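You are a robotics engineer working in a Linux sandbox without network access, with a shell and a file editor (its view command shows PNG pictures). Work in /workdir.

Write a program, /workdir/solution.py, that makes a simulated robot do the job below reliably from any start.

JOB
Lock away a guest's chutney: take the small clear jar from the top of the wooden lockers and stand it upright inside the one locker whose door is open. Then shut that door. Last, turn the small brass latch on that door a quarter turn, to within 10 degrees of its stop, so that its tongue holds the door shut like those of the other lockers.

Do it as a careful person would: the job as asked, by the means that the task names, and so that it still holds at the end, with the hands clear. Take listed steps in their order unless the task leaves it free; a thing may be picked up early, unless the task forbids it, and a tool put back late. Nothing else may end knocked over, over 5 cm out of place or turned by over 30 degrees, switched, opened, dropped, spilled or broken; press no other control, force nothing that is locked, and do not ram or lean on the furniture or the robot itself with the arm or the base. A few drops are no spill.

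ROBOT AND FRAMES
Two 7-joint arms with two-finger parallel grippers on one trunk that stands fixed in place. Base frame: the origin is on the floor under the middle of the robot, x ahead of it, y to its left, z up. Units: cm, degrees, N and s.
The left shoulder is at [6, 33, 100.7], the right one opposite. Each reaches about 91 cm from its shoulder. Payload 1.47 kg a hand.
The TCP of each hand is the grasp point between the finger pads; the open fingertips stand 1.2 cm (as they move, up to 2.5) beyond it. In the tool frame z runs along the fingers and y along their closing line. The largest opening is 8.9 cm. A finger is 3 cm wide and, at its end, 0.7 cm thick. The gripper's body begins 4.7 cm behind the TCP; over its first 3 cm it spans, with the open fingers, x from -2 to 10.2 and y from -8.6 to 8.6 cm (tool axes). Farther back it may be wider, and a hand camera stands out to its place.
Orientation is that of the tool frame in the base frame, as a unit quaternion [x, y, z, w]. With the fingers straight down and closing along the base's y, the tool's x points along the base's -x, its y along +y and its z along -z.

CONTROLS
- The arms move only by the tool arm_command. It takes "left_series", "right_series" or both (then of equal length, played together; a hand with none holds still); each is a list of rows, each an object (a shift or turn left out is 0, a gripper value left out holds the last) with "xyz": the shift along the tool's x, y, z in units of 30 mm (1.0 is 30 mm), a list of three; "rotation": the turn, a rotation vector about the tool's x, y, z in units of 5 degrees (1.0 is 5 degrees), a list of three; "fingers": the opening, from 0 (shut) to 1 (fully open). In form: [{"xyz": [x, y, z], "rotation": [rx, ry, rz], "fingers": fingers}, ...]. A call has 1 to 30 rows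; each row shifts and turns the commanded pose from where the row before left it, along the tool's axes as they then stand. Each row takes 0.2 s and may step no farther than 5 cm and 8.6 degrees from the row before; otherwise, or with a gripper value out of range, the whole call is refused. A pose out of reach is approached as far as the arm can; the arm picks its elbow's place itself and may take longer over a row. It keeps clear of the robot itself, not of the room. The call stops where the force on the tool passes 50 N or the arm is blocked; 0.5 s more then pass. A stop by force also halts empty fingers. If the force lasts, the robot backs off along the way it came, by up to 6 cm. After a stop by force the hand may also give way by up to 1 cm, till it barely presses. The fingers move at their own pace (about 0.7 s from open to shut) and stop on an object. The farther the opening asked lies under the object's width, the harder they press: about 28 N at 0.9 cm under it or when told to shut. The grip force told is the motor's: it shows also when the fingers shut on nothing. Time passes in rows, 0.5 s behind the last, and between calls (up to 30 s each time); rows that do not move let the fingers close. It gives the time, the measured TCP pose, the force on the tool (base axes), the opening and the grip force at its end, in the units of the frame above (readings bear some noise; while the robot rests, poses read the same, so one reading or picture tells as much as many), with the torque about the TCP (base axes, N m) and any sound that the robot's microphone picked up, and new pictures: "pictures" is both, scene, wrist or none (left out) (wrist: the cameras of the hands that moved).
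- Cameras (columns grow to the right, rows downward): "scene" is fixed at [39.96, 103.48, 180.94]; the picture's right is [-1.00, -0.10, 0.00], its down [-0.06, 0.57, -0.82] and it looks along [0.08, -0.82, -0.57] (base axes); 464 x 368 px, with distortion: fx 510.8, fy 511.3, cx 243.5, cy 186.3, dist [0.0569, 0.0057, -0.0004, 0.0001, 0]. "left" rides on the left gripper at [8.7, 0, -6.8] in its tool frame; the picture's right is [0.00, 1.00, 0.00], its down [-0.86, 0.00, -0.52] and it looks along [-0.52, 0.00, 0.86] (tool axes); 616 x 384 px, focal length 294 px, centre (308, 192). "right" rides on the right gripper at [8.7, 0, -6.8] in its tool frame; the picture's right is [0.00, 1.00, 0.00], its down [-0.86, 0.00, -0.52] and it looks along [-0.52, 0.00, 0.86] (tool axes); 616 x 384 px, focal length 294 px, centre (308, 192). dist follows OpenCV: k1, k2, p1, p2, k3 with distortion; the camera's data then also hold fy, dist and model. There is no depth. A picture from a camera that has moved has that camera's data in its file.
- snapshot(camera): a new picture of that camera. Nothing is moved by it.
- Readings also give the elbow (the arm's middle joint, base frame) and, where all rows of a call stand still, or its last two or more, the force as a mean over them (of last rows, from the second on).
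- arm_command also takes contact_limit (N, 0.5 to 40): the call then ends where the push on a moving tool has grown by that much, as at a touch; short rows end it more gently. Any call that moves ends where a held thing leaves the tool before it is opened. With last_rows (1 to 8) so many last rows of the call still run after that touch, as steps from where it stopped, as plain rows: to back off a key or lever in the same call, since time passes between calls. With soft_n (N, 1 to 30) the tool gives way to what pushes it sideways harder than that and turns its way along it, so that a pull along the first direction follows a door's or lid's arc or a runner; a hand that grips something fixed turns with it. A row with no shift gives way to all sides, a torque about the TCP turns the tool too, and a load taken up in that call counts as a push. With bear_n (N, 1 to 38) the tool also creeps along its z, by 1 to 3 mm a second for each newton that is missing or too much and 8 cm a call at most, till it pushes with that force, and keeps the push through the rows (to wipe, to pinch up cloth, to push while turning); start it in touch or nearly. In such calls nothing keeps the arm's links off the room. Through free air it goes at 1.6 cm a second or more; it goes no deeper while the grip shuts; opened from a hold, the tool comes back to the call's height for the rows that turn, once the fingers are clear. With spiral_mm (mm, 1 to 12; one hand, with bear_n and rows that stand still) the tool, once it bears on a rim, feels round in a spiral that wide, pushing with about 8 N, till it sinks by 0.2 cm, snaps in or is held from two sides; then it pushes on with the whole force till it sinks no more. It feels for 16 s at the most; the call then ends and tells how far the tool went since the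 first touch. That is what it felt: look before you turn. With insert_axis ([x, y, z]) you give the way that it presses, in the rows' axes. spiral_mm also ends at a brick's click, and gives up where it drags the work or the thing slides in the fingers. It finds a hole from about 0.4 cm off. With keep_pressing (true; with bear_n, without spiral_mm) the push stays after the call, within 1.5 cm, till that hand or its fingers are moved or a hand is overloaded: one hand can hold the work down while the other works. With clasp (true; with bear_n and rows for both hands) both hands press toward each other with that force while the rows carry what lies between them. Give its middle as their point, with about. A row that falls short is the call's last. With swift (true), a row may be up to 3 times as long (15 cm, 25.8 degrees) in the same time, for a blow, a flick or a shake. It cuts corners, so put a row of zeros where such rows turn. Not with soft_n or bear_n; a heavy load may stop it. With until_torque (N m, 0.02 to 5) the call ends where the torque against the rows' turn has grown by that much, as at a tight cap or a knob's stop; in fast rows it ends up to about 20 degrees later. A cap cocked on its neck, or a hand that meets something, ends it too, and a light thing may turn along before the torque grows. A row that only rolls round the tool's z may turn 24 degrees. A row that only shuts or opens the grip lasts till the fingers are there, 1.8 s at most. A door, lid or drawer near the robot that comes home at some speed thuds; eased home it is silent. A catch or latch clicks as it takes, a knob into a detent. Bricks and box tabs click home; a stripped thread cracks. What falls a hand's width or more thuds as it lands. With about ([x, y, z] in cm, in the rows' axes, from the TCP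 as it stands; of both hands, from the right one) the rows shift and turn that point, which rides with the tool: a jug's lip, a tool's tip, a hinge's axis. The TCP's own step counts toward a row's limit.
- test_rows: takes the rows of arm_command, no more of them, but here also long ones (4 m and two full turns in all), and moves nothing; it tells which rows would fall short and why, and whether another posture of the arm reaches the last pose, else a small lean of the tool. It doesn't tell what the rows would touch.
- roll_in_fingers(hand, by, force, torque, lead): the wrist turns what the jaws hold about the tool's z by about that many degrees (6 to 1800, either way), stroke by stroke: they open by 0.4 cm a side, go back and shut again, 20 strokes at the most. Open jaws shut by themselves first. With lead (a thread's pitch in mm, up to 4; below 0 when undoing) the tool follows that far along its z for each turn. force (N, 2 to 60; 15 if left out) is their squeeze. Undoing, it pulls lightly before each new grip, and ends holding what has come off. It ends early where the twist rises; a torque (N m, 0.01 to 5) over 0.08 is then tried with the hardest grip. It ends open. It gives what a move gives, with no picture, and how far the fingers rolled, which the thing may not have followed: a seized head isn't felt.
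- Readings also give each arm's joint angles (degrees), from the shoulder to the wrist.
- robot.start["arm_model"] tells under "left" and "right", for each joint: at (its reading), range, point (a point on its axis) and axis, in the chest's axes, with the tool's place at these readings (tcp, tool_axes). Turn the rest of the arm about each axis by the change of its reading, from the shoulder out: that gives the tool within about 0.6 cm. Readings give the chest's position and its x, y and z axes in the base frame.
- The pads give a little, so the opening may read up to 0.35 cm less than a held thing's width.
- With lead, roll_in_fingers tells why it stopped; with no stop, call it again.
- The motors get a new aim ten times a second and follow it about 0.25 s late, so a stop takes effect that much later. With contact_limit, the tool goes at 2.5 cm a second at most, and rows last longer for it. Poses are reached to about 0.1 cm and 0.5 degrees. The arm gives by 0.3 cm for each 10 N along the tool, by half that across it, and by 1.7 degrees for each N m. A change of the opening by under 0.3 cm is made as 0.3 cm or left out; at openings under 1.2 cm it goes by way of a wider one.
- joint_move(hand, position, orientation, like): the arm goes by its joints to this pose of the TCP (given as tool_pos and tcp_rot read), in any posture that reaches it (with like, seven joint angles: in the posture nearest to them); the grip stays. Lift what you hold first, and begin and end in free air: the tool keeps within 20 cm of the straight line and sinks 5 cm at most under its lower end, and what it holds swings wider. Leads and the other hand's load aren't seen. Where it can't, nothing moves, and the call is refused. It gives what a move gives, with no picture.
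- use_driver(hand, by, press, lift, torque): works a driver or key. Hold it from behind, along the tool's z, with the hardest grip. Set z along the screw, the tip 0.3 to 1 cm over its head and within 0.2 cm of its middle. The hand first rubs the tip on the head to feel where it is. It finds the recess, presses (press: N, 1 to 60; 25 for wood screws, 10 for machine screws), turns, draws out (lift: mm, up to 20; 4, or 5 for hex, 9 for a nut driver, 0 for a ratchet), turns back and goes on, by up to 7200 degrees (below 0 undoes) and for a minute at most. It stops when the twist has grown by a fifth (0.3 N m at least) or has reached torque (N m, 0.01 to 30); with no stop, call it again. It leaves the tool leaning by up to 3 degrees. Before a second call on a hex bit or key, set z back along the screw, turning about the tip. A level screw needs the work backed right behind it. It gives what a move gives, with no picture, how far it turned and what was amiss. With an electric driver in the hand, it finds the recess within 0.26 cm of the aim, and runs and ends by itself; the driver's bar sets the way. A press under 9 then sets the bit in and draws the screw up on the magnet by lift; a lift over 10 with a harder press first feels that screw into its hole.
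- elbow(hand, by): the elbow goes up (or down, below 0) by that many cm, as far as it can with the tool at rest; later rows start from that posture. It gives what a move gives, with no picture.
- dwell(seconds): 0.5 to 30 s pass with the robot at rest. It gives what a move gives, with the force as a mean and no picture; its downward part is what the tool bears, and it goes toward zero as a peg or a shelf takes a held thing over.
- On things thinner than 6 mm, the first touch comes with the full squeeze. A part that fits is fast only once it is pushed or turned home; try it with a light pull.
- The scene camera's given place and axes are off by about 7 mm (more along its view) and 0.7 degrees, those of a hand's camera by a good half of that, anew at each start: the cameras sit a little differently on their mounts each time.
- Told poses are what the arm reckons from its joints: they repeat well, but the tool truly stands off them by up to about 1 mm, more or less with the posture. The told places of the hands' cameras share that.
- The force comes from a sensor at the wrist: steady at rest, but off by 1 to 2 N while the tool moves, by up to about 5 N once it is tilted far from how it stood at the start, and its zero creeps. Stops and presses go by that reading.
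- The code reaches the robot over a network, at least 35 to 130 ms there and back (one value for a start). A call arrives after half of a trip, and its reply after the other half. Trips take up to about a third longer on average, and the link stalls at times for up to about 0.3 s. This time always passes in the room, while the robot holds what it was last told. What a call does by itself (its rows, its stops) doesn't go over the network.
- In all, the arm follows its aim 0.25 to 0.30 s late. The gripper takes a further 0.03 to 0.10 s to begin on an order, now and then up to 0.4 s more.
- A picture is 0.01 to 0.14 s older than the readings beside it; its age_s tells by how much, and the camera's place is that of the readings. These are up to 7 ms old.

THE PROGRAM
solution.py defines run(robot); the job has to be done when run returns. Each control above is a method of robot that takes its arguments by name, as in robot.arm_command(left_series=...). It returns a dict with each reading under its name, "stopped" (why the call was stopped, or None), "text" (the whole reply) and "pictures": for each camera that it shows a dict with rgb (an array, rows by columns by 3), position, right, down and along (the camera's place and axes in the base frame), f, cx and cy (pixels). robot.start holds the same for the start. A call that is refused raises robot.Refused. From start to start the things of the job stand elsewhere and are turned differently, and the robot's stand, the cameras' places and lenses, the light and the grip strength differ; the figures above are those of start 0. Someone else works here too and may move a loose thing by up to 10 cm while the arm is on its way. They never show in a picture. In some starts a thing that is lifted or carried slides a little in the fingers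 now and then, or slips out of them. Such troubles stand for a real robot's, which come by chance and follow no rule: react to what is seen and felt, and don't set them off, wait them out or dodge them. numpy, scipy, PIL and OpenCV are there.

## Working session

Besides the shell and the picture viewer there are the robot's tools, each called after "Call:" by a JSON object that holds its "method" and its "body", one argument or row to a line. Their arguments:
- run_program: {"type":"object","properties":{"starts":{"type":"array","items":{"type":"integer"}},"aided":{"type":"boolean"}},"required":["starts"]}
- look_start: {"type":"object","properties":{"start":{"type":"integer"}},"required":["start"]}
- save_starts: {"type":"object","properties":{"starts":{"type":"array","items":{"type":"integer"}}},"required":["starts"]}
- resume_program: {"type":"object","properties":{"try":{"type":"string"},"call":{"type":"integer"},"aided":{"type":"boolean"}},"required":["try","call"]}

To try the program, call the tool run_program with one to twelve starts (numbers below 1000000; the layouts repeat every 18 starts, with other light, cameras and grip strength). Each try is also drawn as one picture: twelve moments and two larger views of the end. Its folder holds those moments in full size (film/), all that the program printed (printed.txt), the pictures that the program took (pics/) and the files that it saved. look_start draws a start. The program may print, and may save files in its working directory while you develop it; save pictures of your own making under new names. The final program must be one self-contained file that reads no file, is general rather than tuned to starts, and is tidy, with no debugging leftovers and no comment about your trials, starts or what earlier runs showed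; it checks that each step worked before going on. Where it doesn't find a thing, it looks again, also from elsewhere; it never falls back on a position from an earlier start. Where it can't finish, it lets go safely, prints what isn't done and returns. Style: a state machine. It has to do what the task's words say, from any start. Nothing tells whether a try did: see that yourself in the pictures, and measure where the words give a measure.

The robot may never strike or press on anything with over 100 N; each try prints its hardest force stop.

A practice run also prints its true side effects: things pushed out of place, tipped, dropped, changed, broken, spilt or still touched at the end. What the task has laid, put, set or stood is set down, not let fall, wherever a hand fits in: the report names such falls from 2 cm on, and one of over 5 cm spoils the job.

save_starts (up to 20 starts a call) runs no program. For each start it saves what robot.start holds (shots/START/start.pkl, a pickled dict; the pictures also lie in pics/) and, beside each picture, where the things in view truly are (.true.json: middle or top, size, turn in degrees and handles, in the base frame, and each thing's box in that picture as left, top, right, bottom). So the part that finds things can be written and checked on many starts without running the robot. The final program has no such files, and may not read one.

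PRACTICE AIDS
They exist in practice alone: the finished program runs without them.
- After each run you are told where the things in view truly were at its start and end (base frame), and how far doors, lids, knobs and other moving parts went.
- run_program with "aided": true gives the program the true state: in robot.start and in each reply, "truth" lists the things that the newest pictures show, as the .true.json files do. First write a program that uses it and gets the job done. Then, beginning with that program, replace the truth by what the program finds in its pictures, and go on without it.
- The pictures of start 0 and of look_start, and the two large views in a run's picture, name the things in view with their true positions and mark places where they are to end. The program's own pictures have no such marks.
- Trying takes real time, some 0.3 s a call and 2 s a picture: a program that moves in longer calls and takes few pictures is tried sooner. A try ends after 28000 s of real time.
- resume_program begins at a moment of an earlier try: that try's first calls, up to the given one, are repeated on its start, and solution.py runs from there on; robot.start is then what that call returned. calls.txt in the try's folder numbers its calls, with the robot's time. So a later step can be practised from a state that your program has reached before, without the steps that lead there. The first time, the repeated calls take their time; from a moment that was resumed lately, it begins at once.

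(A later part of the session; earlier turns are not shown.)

```bash
cd /workdir; ls -la . src dev runs; wc -l src/* dev/*.py
```

```text
.:
total 68
drwxr-xr-x  8 agent agent  4096 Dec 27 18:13 .
drwxr-xr-x 22 root  root   4096 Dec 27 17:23 ..
drwxr-xr-x  2 agent agent  4096 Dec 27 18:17 dev
drwxr-xr-x  2 agent agent  4096 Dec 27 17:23 pics
drwxr-xr-x  8 agent agent  4096 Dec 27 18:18 runs
drwxr-xr-x 20 agent agent  4096 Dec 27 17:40 shots
-rw-r--r--  1 agent agent 35069 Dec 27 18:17 solution.py
drwxr-xr-x  2 agent agent  4096 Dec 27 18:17 src
drwxr-xr-x  3 agent agent  4096 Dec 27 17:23 start0

dev:
total 20392
drwxr-xr-x 2 agent agent    4096 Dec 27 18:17 .
drwxr-xr-x 8 agent agent    4096 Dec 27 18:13 ..
-rw-r--r-- 1 agent agent 3371010 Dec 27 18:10 a.png
-rw-r--r-- 1 agent agent    4810 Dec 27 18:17 aided1.py
-rw-r--r-- 1 agent agent     657 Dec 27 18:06 body.py
-rw-r--r-- 1 agent agent     728 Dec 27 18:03 dry.py
-rw-r--r-- 1 agent agent    1183 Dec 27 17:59 ex1.py
-rw-r--r-- 1 agent agent     876 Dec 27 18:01 ex2.py
-rw-r--r-- 1 agent agent     933 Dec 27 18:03 ex3.py
-rw-r--r-- 1 agent agent     772 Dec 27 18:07 ex4.py
-rw-r--r-- 1 agent agent    2657 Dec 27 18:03 head.py
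-rw-r--r-- 1 agent agent    2362 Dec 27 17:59 kin.py
-rw-r--r-- 1 agent agent     318 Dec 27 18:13 lib.py
-rw-r--r-- 1 agent agent 3257441 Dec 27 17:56 m_left0.png
-rw-r--r-- 1 agent agent 3043348 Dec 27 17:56 m_left9.png
-rw-r--r-- 1 agent agent 3109863 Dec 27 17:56 m_right0.png
-rw-r--r-- 1 agent agent 3007489 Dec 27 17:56 m_right9.png
-rw-r--r-- 1 agent agent 2498853 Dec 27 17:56 m_scene0.png
-rw-r--r-- 1 agent agent 2484857 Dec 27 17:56 m_scene9.png
-rw-r--r-- 1 agent agent     784 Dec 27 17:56 mont.py
-rw-r--r-- 1 agent agent    1061 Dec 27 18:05 ov1.py
-rw-r--r-- 1 agent agent    1608 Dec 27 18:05 ov2.py
-rw-r--r-- 1 agent agent    1572 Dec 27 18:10 ov3.py
-rw-r--r-- 1 agent agent    1643 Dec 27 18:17 plantest.py
-rw-r--r-- 1 agent agent    1205 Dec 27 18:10 t.py
-rw-r--r-- 1 agent agent    1003 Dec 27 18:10 tr.py
-rw-r--r-- 1 agent agent     386 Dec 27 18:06 tri.py

runs:
total 32
drwxr-xr-x 8 agent agent 4096 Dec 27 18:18 .
drwxr-xr-x 8 agent agent 4096 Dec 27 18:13 ..
drwxr-xr-x 3 agent agent 4096 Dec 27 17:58 002_start12
drwxr-xr-x 4 agent agent 4096 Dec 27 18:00 003_start1
drwxr-xr-x 4 agent agent 4096 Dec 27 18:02 004_start1
drwxr-xr-x 4 agent agent 4096 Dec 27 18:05 005_start1
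drwxr-xr-x 4 agent agent 4096 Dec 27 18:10 006_start1
drwxr-xr-x 4 agent agent 4096 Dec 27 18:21 007_start1

src:
total 48
drwxr-xr-x 2 agent agent 4096 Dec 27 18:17 .
drwxr-xr-x 8 agent agent 4096 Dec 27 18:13 ..
-rw-r--r-- 1 agent agent 8224 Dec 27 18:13 a_geometry.py
-rw-r--r-- 1 agent agent 9860 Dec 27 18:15 b_planning.py
-rw-r--r-- 1 agent agent 8475 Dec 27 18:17 c_paths.py
-rw-r--r-- 1 agent agent 3700 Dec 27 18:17 e_body.py
  178 src/a_geometry.py
  189 src/b_planning.py
  164 src/c_paths.py
   73 src/e_body.py
   71 dev/aided1.py
    9 dev/body.py
   17 dev/dry.py
   23 dev/ex1.py
   17 dev/ex2.py
   17 dev/ex3.py
   14 dev/ex4.py
   51 dev/head.py
   46 dev/kin.py
    6 dev/lib.py
   14 dev/mont.py
   20 dev/ov1.py
   28 dev/ov2.py
   29 dev/ov3.py
   23 dev/plantest.py
   21 dev/t.py
   21 dev/tr.py
    9 dev/tri.py
 1040 total
```

```bash
cd /workdir; cat src/a_geometry.py src/b_planning.py
```

```text
"""Lock away the chutney: jar into the open locker, door shut, latch turned.

Units are cm, degrees, N and s. The lockers' frame has its origin on the floor under the hinge of
the leftmost doors, X into the lockers, Y to the left as one faces them, and Z up. A hand pose in
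that frame is [x, y, z, heading, pitch, roll]: pitch tips the fingers down, and at no roll the
hand's camera is on top.
"""
from dataclasses import dataclass, field, replace

import cv2
import numpy as np
from scipy.optimize import least_squares, minimize
from scipy.spatial.transform import Rotation

HANDS = ("left", "right")

# The furniture, in the lockers' frame. Boxes are (x0, x1, y0, y1, z0, z1).
TOP_Z, SHELF_Z, BAY = 105.6, 73.6, 30.0
CARCASS = (2.2, 27.4, -90.6, 1.0, 0.0, TOP_Z)
KEY_CHEST = (12.0, 27.4, -84.6, -43.0, 109.5, 145.5)
DOOR = (0.0, 2.0, -29.6, 0.0, 73.0, 104.6)
LATCH_Y, LATCH_Z = -26.8, 92.6
JAR_RADIUS, JAR_HEIGHT = 3.1, 9.8
TIN_RADIUS, TIN_HEIGHT = 3.6, 11.0

# The robot's table, mast and head, in the base frame.
TRUNK = ((-15, 18, -46, 46, 0, 74), (-13, -7, -3, 3, 74, 146), (-13, 7, -9, 9, 144, 162))

# The left arm, held straight up, as rods (link, end, end); an end is (x, y, z, radius) from the shoulder.
ARM_RODS = (
    (0, (0, 0, -22, 5.0), (0, 0, 0, 5.0)), (0, (0, -4, 0, 5.0), (0, -7, 0, 5.0)),
    (1, (0, -8, 0, 5.2), (0, -8, 12, 5.2)), (1, (0, -3, 12, 5.0), (0, 0, 17, 4.8)),
    (2, (0, 0, 20, 4.7), (5.2, -1.5, 29.3, 4.9)), (2, (5.2, 2, 29.3, 4.8), (5.2, 5, 29.3, 4.8)),
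    (3, (5.2, 7.5, 29.3, 4.8), (-2.5, 7, 39.5, 4.7)), (3, (-2.5, 3, 39.5, 4.7), (-2.5, 0, 39.5, 4.7)),
    (3, (-2.5, 0, 43, 4.5), (-2.5, 0, 47, 4.4)),
    (4, (-2.5, 2, 50, 4.3), (-2.5, 6, 56, 4.1)), (4, (-2.5, 6, 60, 4.2), (-2.5, 6, 63.5, 4.4)),
    (5, (-2.5, 2, 63.5, 4.4), (-2.5, -1.5, 63.5, 4.4)), (5, (-6.5, 0, 63, 4.4), (-10.4, 0, 62.5, 4.6)),
    (5, (-10.1, 0, 66.5, 4.2), (-6.5, 0, 66.5, 4.0)),
)
# The gripper's body as balls (x, y, z, radius) in the tool frame.
PALM = (
    (0, -3.2, -6.8, 2.7), (0, 0, -6.8, 2.6), (0, 3.2, -6.8, 2.7), (0, -2.2, -10, 3.4), (0, 2.2, -10, 3.4),
    (0, -1.5, -13, 4.0), (0, 1.5, -13, 4.0), (0, 0, -17, 4.2), (0, -4.2, -16.7, 1.4), (0, 4.2, -16.7, 1.4),
    (9.3, 0, -8.1, 2.2), (6, 0, -10.3, 1.4), (-3.8, 0, -10, 2.5),
)


class Setback(Exception):
    """A step didn't work out; the message says what was seen."""


def unit(v):
    v = np.asarray(v, float)
    return v / np.linalg.norm(v, axis=-1, keepdims=True)


def turn_z(degrees):
    """Rotation matrices about z, for an angle or an array of them."""
    a = np.radians(degrees)
    c, s, o = np.cos(a), np.sin(a), np.zeros_like(a)
    return np.stack([c, -s, o, s, c, o, o, o, o + 1], -1).reshape(np.shape(a) + (3, 3))


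def hand_axes(heading, pitch, roll):
    """The tool's axes, as columns, for arrays of angles."""
    p = np.radians(pitch)
    c, s, o = np.cos(p), np.sin(p), np.zeros_like(p)
    tipped = np.stack([s, o, c, o, o - 1, o, c, o, -s], -1).reshape(np.shape(p) + (3, 3))
    return turn_z(heading) @ tipped @ turn_z(roll)


def columns(*values):
    """Numbers and equally long arrays side by side."""
    return np.stack(np.broadcast_arrays(*values), -1).astype(float)


def finger_balls(opening):
    """Both fingers at this opening as balls in the tool frame: first the knuckles, then the pads."""
    y = opening / 2
    lead = 2.45 - 1.25 * (opening / 8.9) ** 3
    half = [(0, y * 0.75 + 4.2, -3.9 - 0.3 * opening, 1.3), (0, y + 2.2, lead - 5.7, 1.4),
            (0, y + 0.6, lead - 3.4, 1.6), (0, y + 0.4, lead - 1.1, 1.2)]
    return np.array([(x, side * y, z, r) for x, y, z, r in half for side in (-1, 1)])


@dataclass(frozen=True)
class Lockers:
    """Where the lockers stand, which bay of the top row is open, and how far its door has swung."""
    x: float
    y: float
    yaw: float
    bay: int = 0
    swing: float = 0.0

    @property
    def hinge(self):
        return np.array([0.0, -BAY * self.bay, 0.0])

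    def to_base(self, points):
        return np.asarray(points) @ turn_z(self.yaw).T + [self.x, self.y, 0.0]

    def from_base(self, points):
        return (np.asarray(points) - [self.x, self.y, 0.0]) @ turn_z(self.yaw)

    def on_door(self, points):
        """Points given from the hinge of a shut door, in the lockers' frame as the open door stands."""
        return np.asarray(points) @ turn_z(-self.swing).T + self.hinge

    def tool_pose(self, poses):
        """The TCP and the tool's axes in the base frame, for hand poses in the lockers' frame."""
        poses = np.asarray(poses, float)
        return self.to_base(poses[..., :3]), hand_axes(poses[..., 3] + self.yaw, poses[..., 4], poses[..., 5])


class Arm:
    """Kinematics of one arm, for many postures at once."""

    def __init__(self, start, hand):
        model = start["arm_model"][hand]
        chest, origin = np.array(start["chest axes"], float).T, np.array(start["chest position"], float)
        self.hand = hand
        self.home, self.range = np.array(model["at"], float), np.array(model["range"], float)
        self.point = np.array(model["point"]) @ chest.T + origin
        self.axis = unit(model["axis"]) @ chest.T
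        self.tcp = chest @ model["tcp"] + origin
        self.tool_axes = Rotation.from_matrix(chest @ np.array(model["tool_axes"]).T).as_matrix()
        self.skew = np.cross(np.eye(3), self.axis[:, None])
        rot, shift = (a[0] for a in self.links(np.zeros((1, 7))))
        mirror = np.array([1, 1 if hand == "left" else -1, 1])
        links, balls = [], []
        for link, a, b in ARM_RODS:
            a, b = np.array(a, float), np.array(b, float)
            for ball in np.linspace(a, b, 1 + int(np.ceil(np.linalg.norm(b[:3] - a[:3]) / 4.5))):
                links.append(link)
                balls.append([*rot[link].T @ (self.point[0] + mirror * ball[:3] - shift[link]), ball[3]])
        self.ball_link, self.link_balls = np.array(links), np.array(balls)

    def links(self, q):
        """Each link's rotation and shift from where it stood at the start."""
        angle = np.radians(q - self.home)[..., None, None]
        own = np.eye(3) + np.sin(angle) * self.skew + (1 - np.cos(angle)) * (self.skew @ self.skew)
        offset = self.point - np.einsum("njab,jb->nja", own, self.point)
        rot, shift = [own[:, 0]], [offset[:, 0]]
        for j in range(1, 7):
            shift.append(shift[-1] + np.einsum("nab,nb->na", rot[-1], offset[:, j]))
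            rot.append(rot[-1] @ own[:, j])
        return np.stack(rot, 1), np.stack(shift, 1)

    def tool(self, q):
        rot, shift = self.links(q)
        return rot[:, 6] @ self.tcp + shift[:, 6], rot[:, 6] @ self.tool_axes

    def balls(self, q, in_hand):
        """Centres and radii of the balls that cover the arm, followed by those given in the tool frame."""
        rot, shift = self.links(q)
        parts = [self.link_balls[self.ball_link == j, :3] for j in range(6)]
        parts.append(in_hand[:, :3] @ self.tool_axes.T + self.tcp)
        centres = [part @ rot[:, j].transpose(0, 2, 1) + shift[:, j, None] for j, part in enumerate(parts)]
        return np.concatenate(centres, 1), np.r_[self.link_balls[:, 3], in_hand[:, 3]]

    def reach(self, q, position, axes, rounds):
        """Move postures to tool poses by least joint motion, as the robot does; also gives what is missed."""
        for left in range(rounds, -1, -1):
            rot, shift = self.links(q)
            tcp = rot[:, 6] @ self.tcp + shift[:, 6]
            twist = Rotation.from_matrix(axes @ (rot[:, 6] @ self.tool_axes).transpose(0, 2, 1)).as_rotvec()
            error = np.hstack([position - tcp, 30 * twist])
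            if not left:
                return q, np.linalg.norm(error, axis=1)
            axis = np.einsum("njab,jb->nja", rot, self.axis)
            lever = tcp[:, None] - np.einsum("njab,jb->nja", rot, self.point) - shift
            jac = np.concatenate([np.cross(axis, lever), 30 * axis], 2)
            pull = np.linalg.solve(jac.transpose(0, 2, 1) @ jac + 0.5 * np.eye(6), error[..., None])
            step = np.degrees(jac @ pull)[..., 0]
            step *= np.minimum(1, 30 / (np.abs(step).max(1, keepdims=True) + 1e-9))
            q = np.clip(q + step, *self.range.T)


def box_distance(points, boxes):
    """Distance from each point to the nearest of some boxes that lie along the axes."""
    x, y, z = (np.ascontiguousarray(points[..., i], np.float32) for i in range(3))
    nearest = np.full(x.shape, np.inf, np.float32)
    for x0, x1, y0, y1, z0, z1 in np.asarray(boxes, np.float32):
        gaps = (np.maximum(np.maximum(low - v, v - high), 0) for v, low, high in ((x, x0, x1), (y, y0, y1), (z, z0, z1)))
        np.minimum(nearest, sum(gap * gap for gap in gaps), out=nearest)
    return np.sqrt(nearest)


def ball_gap(centres, radii, others, other_radii):
    """The least gap between two sets of balls, for each posture."""
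    a, b = centres.astype(np.float32), others.astype(np.float32)
    square = (a * a).sum(-1)[..., None] + (b * b).sum(-1)[..., None, :] - 2 * a @ np.swapaxes(b, -1, -2)
    reach = (radii[:, None] + other_radii).astype(np.float32)
    return (np.sqrt(np.maximum(square, 0)) - reach).min((-1, -2))


@dataclass(frozen=True)
class Space:
    """What a moving arm has to keep clear of, and the shape of its hand."""
    lockers: Lockers
    things: tuple = ()          # (x, y, foot z, radius, height) in the lockers' frame
    other_arm: tuple = None     # centres and radii of its balls
    opening: float = 8.9
    load: tuple = ()            # balls of what the hand holds, in the tool frame
    touching: bool = False      # the finger pads are meant to touch something

    def solids(self):
        y = self.lockers.hinge[1]
        _, back, right, left, _, _ = CARCASS
        boxes = [(0, back, right, left, 0, SHELF_Z), (2, back, right, left, TOP_Z - 1.8, TOP_Z),
                 (0, back, right, y - 28.8, 0, TOP_Z), (2, back, y - 0.8, left, 0, TOP_Z),
                 (back - 1, back, right, left, 0, TOP_Z), (back + 0.4, 200, -300, 300, 0, 300),
                 (KEY_CHEST[0] - 2.8, *KEY_CHEST[1:]), (-60, back, -300, right - 5, 0, 100),
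                 (-300, -72, -300, 300, 0, 90), (-300, -118, -300, 300, 0, 300)]
        if self.lockers.bay:
            boxes.append((0, back, y + 0.4, left, 0, TOP_Z))
        for bay in range(3):
            knobs = LATCH_Y - BAY * bay
            boxes.append((-2.6, 0, knobs - 2, knobs + 2, 0, 65 if bay == self.lockers.bay else 95))
        return boxes

    def clearance(self, arm, q, swing=None):
        """The least gap to the room and to the rest of the robot, for each posture."""
        fingers = finger_balls(self.opening)[:4 if self.touching else 8]
        centres, radii = arm.balls(q, np.vstack([PALM, fingers, np.reshape(self.load, (-1, 4))]))
        link = np.r_[arm.ball_link, np.full(len(radii) - len(arm.ball_link), 6)]
        moving, size = centres[:, link > 0], radii[link > 0]
        local = self.lockers.from_base(moving)
        swing = np.broadcast_to(self.lockers.swing if swing is None else swing, len(q))
        on_door = (local - self.lockers.hinge) @ turn_z(-swing)
        fittings = (-2.6, 3.4, LATCH_Y - 1.5, LATCH_Y + 1.5, 81, 94.5)
        gap = np.minimum(box_distance(local, self.solids()), box_distance(on_door, [DOOR, fittings]))
        gap = np.minimum(gap, box_distance(moving, TRUNK) - 1.5)
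        for x, y, foot, radius, height in self.things:
            aside = np.maximum(np.hypot(local[..., 0] - x, local[..., 1] - y) - radius, 0)
            gap = np.minimum(gap, np.hypot(aside, np.maximum(np.abs(local[..., 2] - foot - height / 2) - height / 2, 0)))
        gap = (gap - size).min(1)
        for near, far in ((link <= 1, link >= 4), (link == 2, link >= 5), (link == 3, link == 6)):
            gap = np.minimum(gap, ball_gap(centres[:, near], radii[near], centres[:, far], radii[far]) - 1)
        if self.other_arm is not None:
            gap = np.minimum(gap, ball_gap(moving, size, *self.other_arm) - 2)
        return gap


@dataclass
class Leg:
    """A stretch of hand poses for many candidates, [candidate, step, 6], and the space it runs through."""
    poses: np.ndarray
    space: Space
    swings: np.ndarray = None   # the door's angle at each step, where the hand moves it
    slack: float = 0.0          # clearance that this leg may do without


@dataclass
class Plan:
    """An arm, the posture to begin in, and the choices that shape its path."""
    arm: Arm
    q: np.ndarray
    choices: np.ndarray
    cost: float
    clearance: float


def line(a, b, steps):
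    """Evenly spaced poses after a, up to b."""
    a, b = np.broadcast_arrays(a, b)
    return a[..., None, :] + np.linspace(0, 1, steps + 1)[1:, None] * (b - a)[..., None, :]


def rehearse(arm, q, legs):
    """Run postures along their legs. Gives each one's least clearance and its cost (infinite if it fails)."""
    q, count = q.copy(), len(q)
    alive, least, cost = np.arange(count), np.full(count, np.inf), np.zeros(count)
    worst, steps = np.zeros(count), sum(leg.poses.shape[1] for leg in legs)
    for leg in legs:
        for k in range(leg.poses.shape[1]):
            if not len(alive):
                return least, np.full(count, np.inf)
            new, missed = arm.reach(q[alive], *leg.space.lockers.tool_pose(leg.poses[alive, k]), rounds=3)
            jump = np.abs(new - q[alive]).max(1)
            spare = np.minimum(new - arm.range[:, 0], arm.range[:, 1] - new).min(1)
            gap = leg.space.clearance(arm, new, None if leg.swings is None else leg.swings[k]) + leg.slack
            strain = (np.maximum(0, 20 - spare) / 5) ** 2 + (np.maximum(0, jump - 12) / 4) ** 2
            strain += (np.maximum(0, 50 - new[:, 3]) / 6) ** 2 + np.maximum(0, 5 - gap) ** 2
            q[alive], least[alive] = new, np.minimum(least[alive], gap)
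            cost[alive] += strain / steps
            worst[alive] = np.maximum(worst[alive], strain)
            alive = alive[(missed < 0.1) & (jump < 35) & (spare > 3) & (gap > -1.0)]
    total = np.full(count, np.inf)
    total[alive] = (cost + 0.5 * worst)[alive]
    return least, total


def search(arm, q_now, make_legs, bounds, liking, rng, need, count=900):
    """Sample choices and postures, then refine the best. Gives the plans with enough clearance, best first."""
    low, high = np.array(bounds, float).T
    choices, q, cost, least = np.zeros((0, len(low))), np.zeros((0, 7)), np.zeros(0), np.zeros(0)
    for spread in (None, None, 0.2, 0.1, 0.05):
        if spread is None or not len(cost):
            fresh = rng.uniform(low, high, (count, len(low)))
            seeds = rng.uniform([-150, -60, -150, 40, -150, -70, -150], [150, 90, 150, 150, 150, 150, 150], (count, 7))
            seeds[::5] = q_now + rng.normal(0, 15, seeds[::5].shape)
        else:
            parents = rng.integers(min(len(cost), 25), size=count // 3)
            fresh = np.clip(choices[parents] + rng.normal(0, spread, (len(parents), len(low))) * (high - low), low, high)
            seeds = q[parents] + rng.normal(0, 120 * spread, (len(parents), 7))
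        first = make_legs(fresh)[0]
        seeds, missed = arm.reach(seeds, *first.space.lockers.tool_pose(first.poses[:, 0]), rounds=22)
        fresh, seeds = fresh[missed < 0.1], seeds[missed < 0.1]
        if not len(fresh):
            continue
        gaps, costs = rehearse(arm, seeds, make_legs(fresh))
        costs = costs + liking(fresh) + np.abs(seeds - q_now).sum(1) / 200 + 10 * np.maximum(0, need - gaps)
        choices, q, cost, least = (np.concatenate(pair) for pair in ((choices, fresh), (q, seeds), (cost, costs), (least, gaps)))
        order = np.argsort(cost)[:min(40, np.isfinite(cost).sum())]
        choices, q, cost, least = choices[order], q[order], cost[order], least[order]
    return [Plan(arm, *row) for row in zip(q, choices, cost, least) if row[3] >= need]


def route(arm, space, start, goal, rng, margin=4.0, allowed=None):
    """Postures between which the joints can move evenly from start to goal, or None (two trees that meet)."""
    ends = np.array([start, goal])
    end_gaps = space.clearance(arm, ends)

    def free(a, b):
        """The share of the way from a to b that is clear; the margin shrinks toward a tight start or goal."""
        q = line(a, b, 1 + int(np.linalg.norm(b - a) / 3.0))
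        need = np.minimum(margin, (end_gaps - 0.3 + np.linalg.norm(q[:, None] - ends, axis=2) / 15).min(1))
        good = space.clearance(arm, q) >= need
        if allowed is not None:
            good &= allowed(q)
        return 1.0 if good.all() else np.argmin(good) / len(q)

    def grow(tree, target, reach):
        near = int(np.argmin(np.linalg.norm(np.array([node for node, _ in tree]) - target, axis=1)))
        a = tree[near][0]
        b = a + (target - a) * min(1, reach / (np.linalg.norm(target - a) + 1e-9))
        share = free(a, b)
        if share > 0:
            tree.append((a + share * (b - a), near))
        return share

    def branch(tree):
        nodes, k = [], len(tree) - 1
        while k is not None:
            node, k = tree[k]
            nodes.append(node)
        return nodes

    if free(start, goal) == 1:
        return [start, goal]
    trees = [(start, None)], [(goal, None)]
    for attempt in range(1500):
        one, other = trees[attempt % 2], trees[1 - attempt % 2]
        target = start + rng.uniform() * (goal - start) + rng.normal(0, 25 + attempt / 15, 7)
        target = np.clip(target, arm.range[:, 0] + 6, arm.range[:, 1] - 6)
        if grow(one, target, 60) > 0 and grow(other, one[-1][0], 1000) == 1:
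            path = branch(trees[0])[::-1] + branch(trees[1])[1:]
            path = [path[0], *(q for a, b in zip(path, path[1:]) for q in line(a, b, 1 + int(np.linalg.norm(b - a) / 25)))]
            short = [0]
            while short[-1] < len(path) - 1:
                k = short[-1]
                short.append(next((j for j in range(len(path) - 1, k + 1, -1) if free(path[k], path[j]) == 1), k + 1))
            return [path[k] for k in short]
    return None
```

```bash
cd /workdir; cat src/c_paths.py src/e_body.py dev/aided1.py
```

```text
STANDOFF, CARRY, GRIP_DEPTH = 13.0, 3.0, 0.6


def along(poses, distance):
    """Hand poses moved along their fingers."""
    moved = np.array(poses, float)
    moved[..., :3] += hand_axes(*np.moveaxis(moved[..., 3:], -1, 0))[..., 2] * np.asarray(distance, float)[..., None]
    return moved


def raised(poses, height):
    return poses + columns(0, 0, height, 0, 0, 0)


def grip_height(pitch):
    """How high above its foot the pads take the jar: on its straight wall, with the lid clear of the palm."""
    return np.interp(pitch, [15, 45, 90], [5.2, 6.3, 6.2])


def hold_pose(foot, heading, pitch, roll=0.0):
    """The hand's pose when it holds a jar whose foot is at that place."""
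    x, y, z = np.moveaxis(np.asarray(foot, float), -1, 0)
    return along(columns(x, y, z + grip_height(pitch), heading, pitch, roll), -GRIP_DEPTH)


def jar_load(pitch=28.0):
    """Balls round the held jar, in the tool frame."""
    up = hand_axes(0.0, pitch, 0.0)[2]
    return tuple((*(up * (z - grip_height(pitch)) + [0, 0, GRIP_DEPTH]), 3.5) for z in (3.0, 7.0))


def fetch_legs(space, jar, heading, pitch, roll=0.0):
    """Close in on the jar along the fingers, then lift it."""
    hold = hold_pose(jar, heading, pitch, roll)
    ready = along(hold, -STANDOFF)
    with_jar = replace(space, things=space.things + ((*jar, JAR_RADIUS, JAR_HEIGHT),))
    return [Leg(ready[:, None], with_jar, slack=-1.5), Leg(line(ready, hold, 4), space, slack=0.6),
            Leg(line(hold, raised(hold, CARRY), 1), replace(space, opening=6.2), slack=0.6)]


def shift_legs(space, lifted, pitch, roll, spot_x, spot_y, rise):
    """Carry the lifted jar to another spot on top of the lockers, and draw back the empty hand."""
    down = hold_pose(columns(spot_x, spot_y, TOP_Z), lifted[:, 3], pitch, roll)
    away = raised(lifted, rise) - [1.5, 0, 0, 0, 0, 0]
    over = raised(down, CARRY + rise)
    held = replace(space, opening=6.2, load=jar_load(90.0))
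    return [Leg(line(lifted, away, 3), held, slack=1.2), Leg(line(away, over, 6), held, slack=0.6),
            Leg(line(over, down, 4), replace(space, opening=6.2), slack=0.6),
            Leg(line(down, along(down, -STANDOFF), 3), space)]


def stow_legs(space, lifted, pitch, heading, depth, side, rise, drift):
    """Draw the lifted jar out over the front, lower it, slide it into the locker, and draw back the empty hand."""
    middle = space.lockers.hinge[1] - 14.8 + side
    skew = np.tan(np.radians(heading))
    spot = columns(depth, middle, SHELF_Z)
    front = columns(-6.5, middle - 0.5 * skew * (depth + 6.5), SHELF_Z + CARRY + 2)
    down, before = hold_pose(spot, heading, pitch), hold_pose(front, heading, pitch)
    facing = np.radians(lifted[:, 3])
    free = lifted + columns(-3 * np.cos(facing), -3 * np.sin(facing), rise, 0, 0, 0)
    run = np.maximum(free[:, 0] - before[:, 0], 0)
    out = free + columns(-run, run * drift, 0, (heading - lifted[:, 3]) / 2, 0, 0)
    above = before.copy()
    above[:, 2] = TOP_Z + grip_height(pitch) - 2
    loose = raised(along(down, -7), 1)
    held = replace(space, opening=6.2, load=jar_load())
    return [Leg(line(lifted, free, 3), held, slack=1.0),
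            Leg(np.concatenate([line(free, out, 6), line(out, above, 6), line(above, before, 6),
                                line(before, raised(down, CARRY), 5)], 1), held),
            Leg(down[:, None], replace(space, opening=6.2), slack=0.8),
            Leg(line(down, loose, 2), space, slack=0.8), Leg(line(loose, raised(before, 2), 3), space)]


def push_poses(lockers, swings, choices, gap=0.0):
    """Poses in which the shut fingertips stand that far off the door's outer face, as it swings."""
    radius, slant_open, slant_shut, pitch_open, pitch_shut, roll = (c[:, None] for c in choices.T)
    share = np.clip(swings / max(lockers.swing, 30.0), 0, 1)
    slant, pitch = slant_shut + share * (slant_open - slant_shut), pitch_shut + share * (pitch_open - pitch_shut)
    axes = hand_axes(slant, pitch, roll + 0 * pitch)
    corners = np.array([(x, y, 2.4) for x in (-0.9, 0.9) for y in (-0.6, 0.6)])
    lead = (axes[..., 0, :] @ corners.T).max(-1)
    tcp = columns(-lead - gap, -radius - 2.4 * axes[..., 1, 2], DOOR[5] - 2.8 - 2.4 * axes[..., 2, 2])
    tcp = np.einsum("kab,nkb->nka", turn_z(-swings), tcp) + lockers.hinge
    return np.concatenate([tcp, columns(slant - swings, pitch, roll)], -1)


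def shut_legs(space, choices):
    """Come in behind the door, sweep it shut, and draw back."""
    lockers = space.lockers
    fist = replace(space, opening=0.0)
    swings = np.linspace(lockers.swing, 0, 15)
    arc = push_poses(lockers, swings, choices)
    behind = push_poses(lockers, swings[:1], choices, gap=4.0)[:, 0]
    off = push_poses(lockers, swings[-1:], choices, gap=4.0)[:, 0]
    ready = along(behind, -5)
    return [Leg(ready[:, None], fist, slack=-1.5), Leg(line(ready, behind, 2), fist),
            Leg(arc, replace(fist, touching=True), swings),
            Leg(np.stack([off, along(off, -5)], 1), fist, np.zeros(2))]


def latch_poses(latch, turns, tilt, flipped, gap=0.0):
    """Poses of a hand that holds the latch's wing as it is turned, the fingertips that far short of their place.

    The hand may be tilted in the plane of the wing, so the pads stay flat on it.
    """
    upright = hand_axes(0 * tilt, tilt, 180.0 * np.round(flipped))
    axes = Rotation.from_euler("x", -np.asarray(turns, float), degrees=True).as_matrix() @ upright[:, None]
    lean = np.radians(np.abs(tilt))[:, None]
    tips = columns(-0.5 - 0.6 * np.sin(lean) - gap, latch[0], latch[1])
    tcp = tips - 2.45 * axes[..., 2] + (0.6 * axes[..., 2] * [0, 1, 1]) / np.cos(lean)[..., None]
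    heading, pitch = np.degrees(np.arctan2(axes[..., 1, 2], axes[..., 0, 2])), np.degrees(np.arcsin(-axes[..., 2, 2]))
    rolled = np.swapaxes(hand_axes(heading, pitch, 0 * pitch), -1, -2) @ axes
    roll = np.degrees(np.unwrap(np.arctan2(rolled[..., 1, 0], rolled[..., 0, 0])))
    return np.concatenate([tcp, columns(heading, pitch, roll)], -1)


def latch_legs(space, latch, choices):
    """Close in on the latch, turn it with some travel to spare, and draw back."""
    tilt, flipped, standoff = choices.T
    arc = latch_poses(latch, np.linspace(0, 102, 11), tilt, flipped)
    ready = along(arc[:, 0], -standoff)
    narrow = replace(space, opening=3.0)
    busy = replace(narrow, touching=True)
    return [Leg(ready[:, None], narrow), Leg(line(ready, arc[:, 0], 2), busy, slack=1.0),
            Leg(arc[:, 1:], busy, slack=1.0), Leg(line(arc[:, -2], along(arc[:, -2], -standoff), 2), busy, slack=1.0)]


STOW_BOUNDS = [(-75, 75), (14, 48), (-35, 35), (10.0, 15.5), (-4, 4), (0, 12), (-1, 1)]
SHIFT_BOUNDS = [(-90, 90), (45, 90), (0, 1), (9, 13), (-38, -6), (0, 12)]
SHUT_BOUNDS = [(16, 26), (-60, 60), (-45, 45), (10, 80), (10, 65), (-180, 180)]
LATCH_BOUNDS = [(-30, 30), (0, 1), (3.5, 7)]


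def latch_liking(choices):
    return np.abs(choices[:, 0]) / 2 + np.round(choices[:, 1]) + (7 - choices[:, 2]) / 2


def stow_liking(choices):
    return ((choices[:, 1] - 24) / 12) ** 2 + ((choices[:, 3] - 14) / 5) ** 2 + (choices[:, 4] / 6) ** 2 + choices[:, 5] / 6


def shift_liking(choices, things):
    """Spots with room for the open hand on both sides are best."""
    room = np.min([np.abs(choices[:, 4] - y) for y in (KEY_CHEST[3] - 4, *(thing[1] for thing in things))], 0)
    return np.maximum(0, 17 - room) ** 2 / 3 + choices[:, 5] / 6


def shut_liking(choices):
    return ((choices[:, 0] - 23) / 6) ** 2 + (choices[:, 2] / 45) ** 2 + ((choices[:, 4] - 30) / 40) ** 2


def rest_posture(arm, lockers, q_now):
    """A folded posture near the present one that leaves the room before the open locker to the other arm."""
    shapes = [(-20, 0, 60, 0, 120), (-12, 0, 35, 0, 130), (-35, 0, 80, 0, 130)]
    q = np.array([(turn, *shape, np.clip(q_now[6], -150, 150)) for turn in range(-160, 161, 10) for shape in shapes], float)
    centres, radii = arm.balls(q, np.vstack([PALM, finger_balls(8.9)]))
    beyond_elbow = np.r_[arm.ball_link, np.full(len(radii) - len(arm.ball_link), 6)] > 2
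    y = lockers.hinge[1]
    work = box_distance(lockers.from_base(centres[:, beyond_elbow]), [(-40, 25, y - 45, y + 20, 70, 145)]).min(1)
    inward = (centres[:, beyond_elbow, 1] * np.sign(arm.point[0, 1])).min(1)
    worth = np.minimum(work, 15) + np.minimum(inward, 22) / 2 + 4 * np.minimum(Space(lockers).clearance(arm, q), 9)
    return q[np.argmax(worth - np.abs(q - q_now).sum(1) / 60)]


class Body:
    """The robot's controls, with its latest readings."""

    def __init__(self, robot):
        self.robot, self.reading = robot, robot.start
        self.arms = {hand: Arm(robot.start, hand) for hand in HANDS}

    def call(self, control, **arguments):
        self.reading = getattr(self.robot, control)(**arguments)
        return self.reading

    def joints(self, hand):
        return np.array(self.reading[f"{hand}_joint angles"], float)

    def pose(self, hand):
        return np.array(self.reading[f"{hand}_tool_pos"], float), Rotation.from_quat(self.reading[f"{hand}_tcp_rot"]).as_matrix()

    def opening(self, hand):
        return float(self.reading[f"{hand}_opening"])

    def shape(self, hand, q=None):
        """Centres and radii of the balls that cover an arm."""
        q = self.joints(hand) if q is None else q
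        centres, radii = self.arms[hand].balls(q[None], np.vstack([PALM, finger_balls(self.opening(hand))]))
        return centres[0], radii

    def feel(self, hand):
        """The force on the resting tool."""
        reply = self.call("dwell", seconds=0.5)
        return np.array(reply.get(f"{hand}_mean force", reply[f"{hand}_contact_force"]), float)

    def grip(self, hand, opening):
        self.call("arm_command", **{f"{hand}_series": [{"fingers": min(1.0, opening / 8.9)}] + [{}] * 3})

    def slide(self, hand, positions, axes, step=2.0, **options):
        """Move the tool in straight lines through poses. Gives why it was stopped, or None."""
        at, facing = self.pose(hand)
        rows = []
        for position, new in zip(np.reshape(positions, (-1, 3)), np.reshape(axes, (-1, 3, 3))):
            turn = Rotation.from_matrix(facing.T @ new).as_rotvec()
            count = max(1, int(np.ceil(max(np.linalg.norm(position - at) / step, np.degrees(np.linalg.norm(turn)) / (2.5 * step)))))
            for k in range(count):
                now = facing @ Rotation.from_rotvec(turn * k / count).as_matrix()
                rows.append({"xyz": ((position - at) @ now / count / 3).tolist(), "rotation": (np.degrees(turn) / count / 5).tolist()})
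            at, facing = position, new
        for k in range(0, len(rows), 30):
            stopped = self.call("arm_command", **{f"{hand}_series": rows[k:k + 30]}, **options)["stopped"]
            if stopped:
                return stopped
        return None

    def move(self, hand, positions, axes, step=2.0):
        """Slide through free air, and check that the tool got there."""
        stopped = self.slide(hand, positions, axes, step)
        missed = np.linalg.norm(self.pose(hand)[0] - np.reshape(positions, (-1, 3))[-1])
        if stopped or missed > 1.0:
            raise Setback(f"the {hand} hand ended {missed:.1f} cm short ({stopped or 'out of reach'})")

    def travel(self, hand, postures):
        """Follow a route in joint moves so short that the arm keeps to it."""
        arm = self.arms[hand]
        for a, b in zip(postures, postures[1:]):
            for q in line(a, b, 1 + int(np.abs(b - a).max() / 28)):
                position, axes = (part[0] for part in arm.tool(q[None]))
                try:
                    stopped = self.call("joint_move", hand=hand, position=position.tolist(), like=q.tolist(),
                                        orientation=Rotation.from_matrix(axes).as_quat().tolist())["stopped"]
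                except self.robot.Refused:
                    stopped = self.slide(hand, *arm.tool(line(self.joints(hand), q, 4)), step=3.0)
                if stopped or np.abs(self.joints(hand) - q).max() > 25:
                    raise Setback(f"the {hand} arm didn't keep to its route ({stopped or 'another posture'})")


import pickle
class Logged:
    def __init__(s,robot): s._r=robot; s.start=robot.start; s.Refused=robot.Refused; s.log=[('start',{},robot.start)]; s.truth={t['name']:t for t in robot.start.get('truth',[])}
    def __getattr__(s,name):
        def f(**k):
            try: r=getattr(s._r,name)(**k)
            except s.Refused as e: print('REFUSED',name,e,np.round(k.get('like',0))); raise
            s.log.append((name,k,r))
            for t in r.get('truth',[]): s.truth[t['name']]=t
            for key in r:
                if 'sound' in key or 'heard' in key: print('SOUND',key,r[key])
            if r.get('stopped'): print('STOPPED',name,r['stopped'])
            return r
        return f
def run(robot):
    np.set_printoptions(precision=2,suppress=True,linewidth=200)
    rb=Logged(robot)
    try: go(rb)
    finally: pickle.dump(rb.log,open('log.pkl','wb'))
def go(rb):
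    b=Body(rb); rng=np.random.default_rng(0); T=rb.truth
    d=T['room one locker door']; v=np.array(d['centre'][:2])-d['pivot'][:2]
    yaw=np.degrees(np.arctan2(v[1],v[0]))-(np.degrees(np.arctan2(-14.8,1.0))-d['now'])
    L=Lockers(d['pivot'][0],d['pivot'][1],(round(yaw/5)*5+180)%360-180,0,d['now'])
    def where(n): p=L.from_base(T[n]['centre']); p[2]=TOP_Z; return p
    def things(): return ((*where('jackfruit tin'),TIN_RADIUS+.3,TIN_HEIGHT),) if 'jackfruit tin' in T else ()
    def snap(h): return rb.snapshot(camera=h)
    def other(h): return HANDS[h=='left']
    def prepare(make,bounds,liking,extra=(),opening=8.9):
        plans=[];rest={h:rest_posture(b.arms[h],L,b.joints(h)) for h in HANDS}
        for h in HANDS:
            sp=Space(L,things(),b.shape(other(h),rest[other(h)]))
            plans+=[(p,sp) for p in search(b.arms[h],b.joints(h),lambda c:make(sp,c),bounds,liking,rng,1.2)[:3]]
        p,sp=min(plans,key=lambda x:x[0].cost); h=p.arm.hand;o=other(h)
        print('plan',h,p.choices,p.q,p.cost,p.clearance)
        b.travel(o,route(b.arms[o],Space(L,things()+extra,b.shape(h)),b.joints(o),rest[o],rng))
        b.grip(h,opening)
        b.travel(h,route(p.arm,replace(sp,things=sp.things+extra,opening=opening),b.joints(h),p.q,rng))
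        legs=make(sp,p.choices[None]); print('got',b.joints(h),rehearse(p.arm,b.joints(h)[None],legs))
        return h,p,sp,legs
    def mv(h,poses,step=2.0):
        b.move(h,*L.tool_pose(poses),step); print('  err',b.pose(h)[0]-L.tool_pose(poses)[0].reshape(-1,3)[-1],b.joints(h),b.opening(h),b.reading[h+'_contact_force'],b.reading['time'])
    def mk(sp,c):
        f=fetch_legs(sp,where('chutney jar'),c[:,0],c[:,1]); return f+stow_legs(sp,f[-1].poses[:,-1],*c[:,1:].T)
    h,p,sp,legs=prepare(mk,STOW_BOUNDS,stow_liking,((*where('chutney jar'),JAR_RADIUS,JAR_HEIGHT),))
    for k in range(4):
        snap(h); print('jar',where('chutney jar')); legs=mk(sp,p.choices[None])
        mv(h,legs[1].poses[0,k])
    snap(h); f0=b.feel(h)
    b.grip(h,0); print(b.reading['text']); snap(h)
    mv(h,legs[2].poses[0]); print('weight',b.feel(h)-f0); snap(h); snap('scene')
    mv(h,legs[3].poses[0]); mv(h,legs[4].poses[0,:12]); snap(h);  mv(h,legs[4].poses[0,12:18]); snap(h); mv(h,legs[4].poses[0,18:]); snap(h)
    f1=b.feel(h); print(b.slide(h,*L.tool_pose(raised(legs[5].poses[0,0],-1.5)),step=0.2,contact_limit=3.0)); print(b.reading['text'])
    print('down',L.from_base(b.pose(h)[0])-legs[5].poses[0,0,:3],b.feel(h)-f1)
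    b.grip(h,8.9); snap(h); mv(h,legs[6].poses[0]); snap(h); mv(h,legs[7].poses[0]); snap(h); snap('scene')
    h,p,sp,legs=prepare(shut_legs,SHUT_BOUNDS,shut_liking,(),0)
    snap(h); mv(h,legs[1].poses[0])
    for k in range(0,14,2):
        mv(h,legs[2].poses[0,k:k+2],1.0); snap('scene'); print('door',T['room one locker door']['now'],legs[2].swings[k+1])
    print(b.slide(h,*L.tool_pose(push_poses(L,np.array([0.]),p.choices[None],-1.0)[0]),step=0.25,contact_limit=6.0)); print(b.reading['text'])
    print('shut',L.from_base(b.pose(h)[0])-legs[2].poses[0,-1,:3]); snap(h);print('door',T['room one locker door']['now'])
    mv(h,legs[3].poses[0]); snap(h); snap('scene'); print('door',T['room one locker door']['now'])
    L=replace(L,swing=0.)
    h,p,sp,legs=prepare(lambda sp,c:latch_legs(sp,(LATCH_Y,LATCH_Z),c),LATCH_BOUNDS,latch_liking,(),3.0)
    snap(h); mv(h,legs[1].poses[0,0],1.0); snap(h); mv(h,legs[1].poses[0,1],0.5); snap(h)
    b.grip(h,0); print(b.reading['text']); snap(h)
    for t in range(10,101,10):
        st=b.slide(h,*L.tool_pose(latch_poses((LATCH_Y,LATCH_Z),[t],p.choices[:1],p.choices[1:2])[0]),step=1.0,until_torque=0.35)
        print(t,st,b.reading[h+'_contact_force'],b.reading[h+'_torque'],b.opening(h)); snap(h); print(T['room one locker latch']['now'],T['room one locker door']['now'])
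        if st: break
    b.grip(h,3.0); pos,R=b.pose(h); b.move(h,pos-R[:,2]*5,R); snap(h); snap('scene')
```

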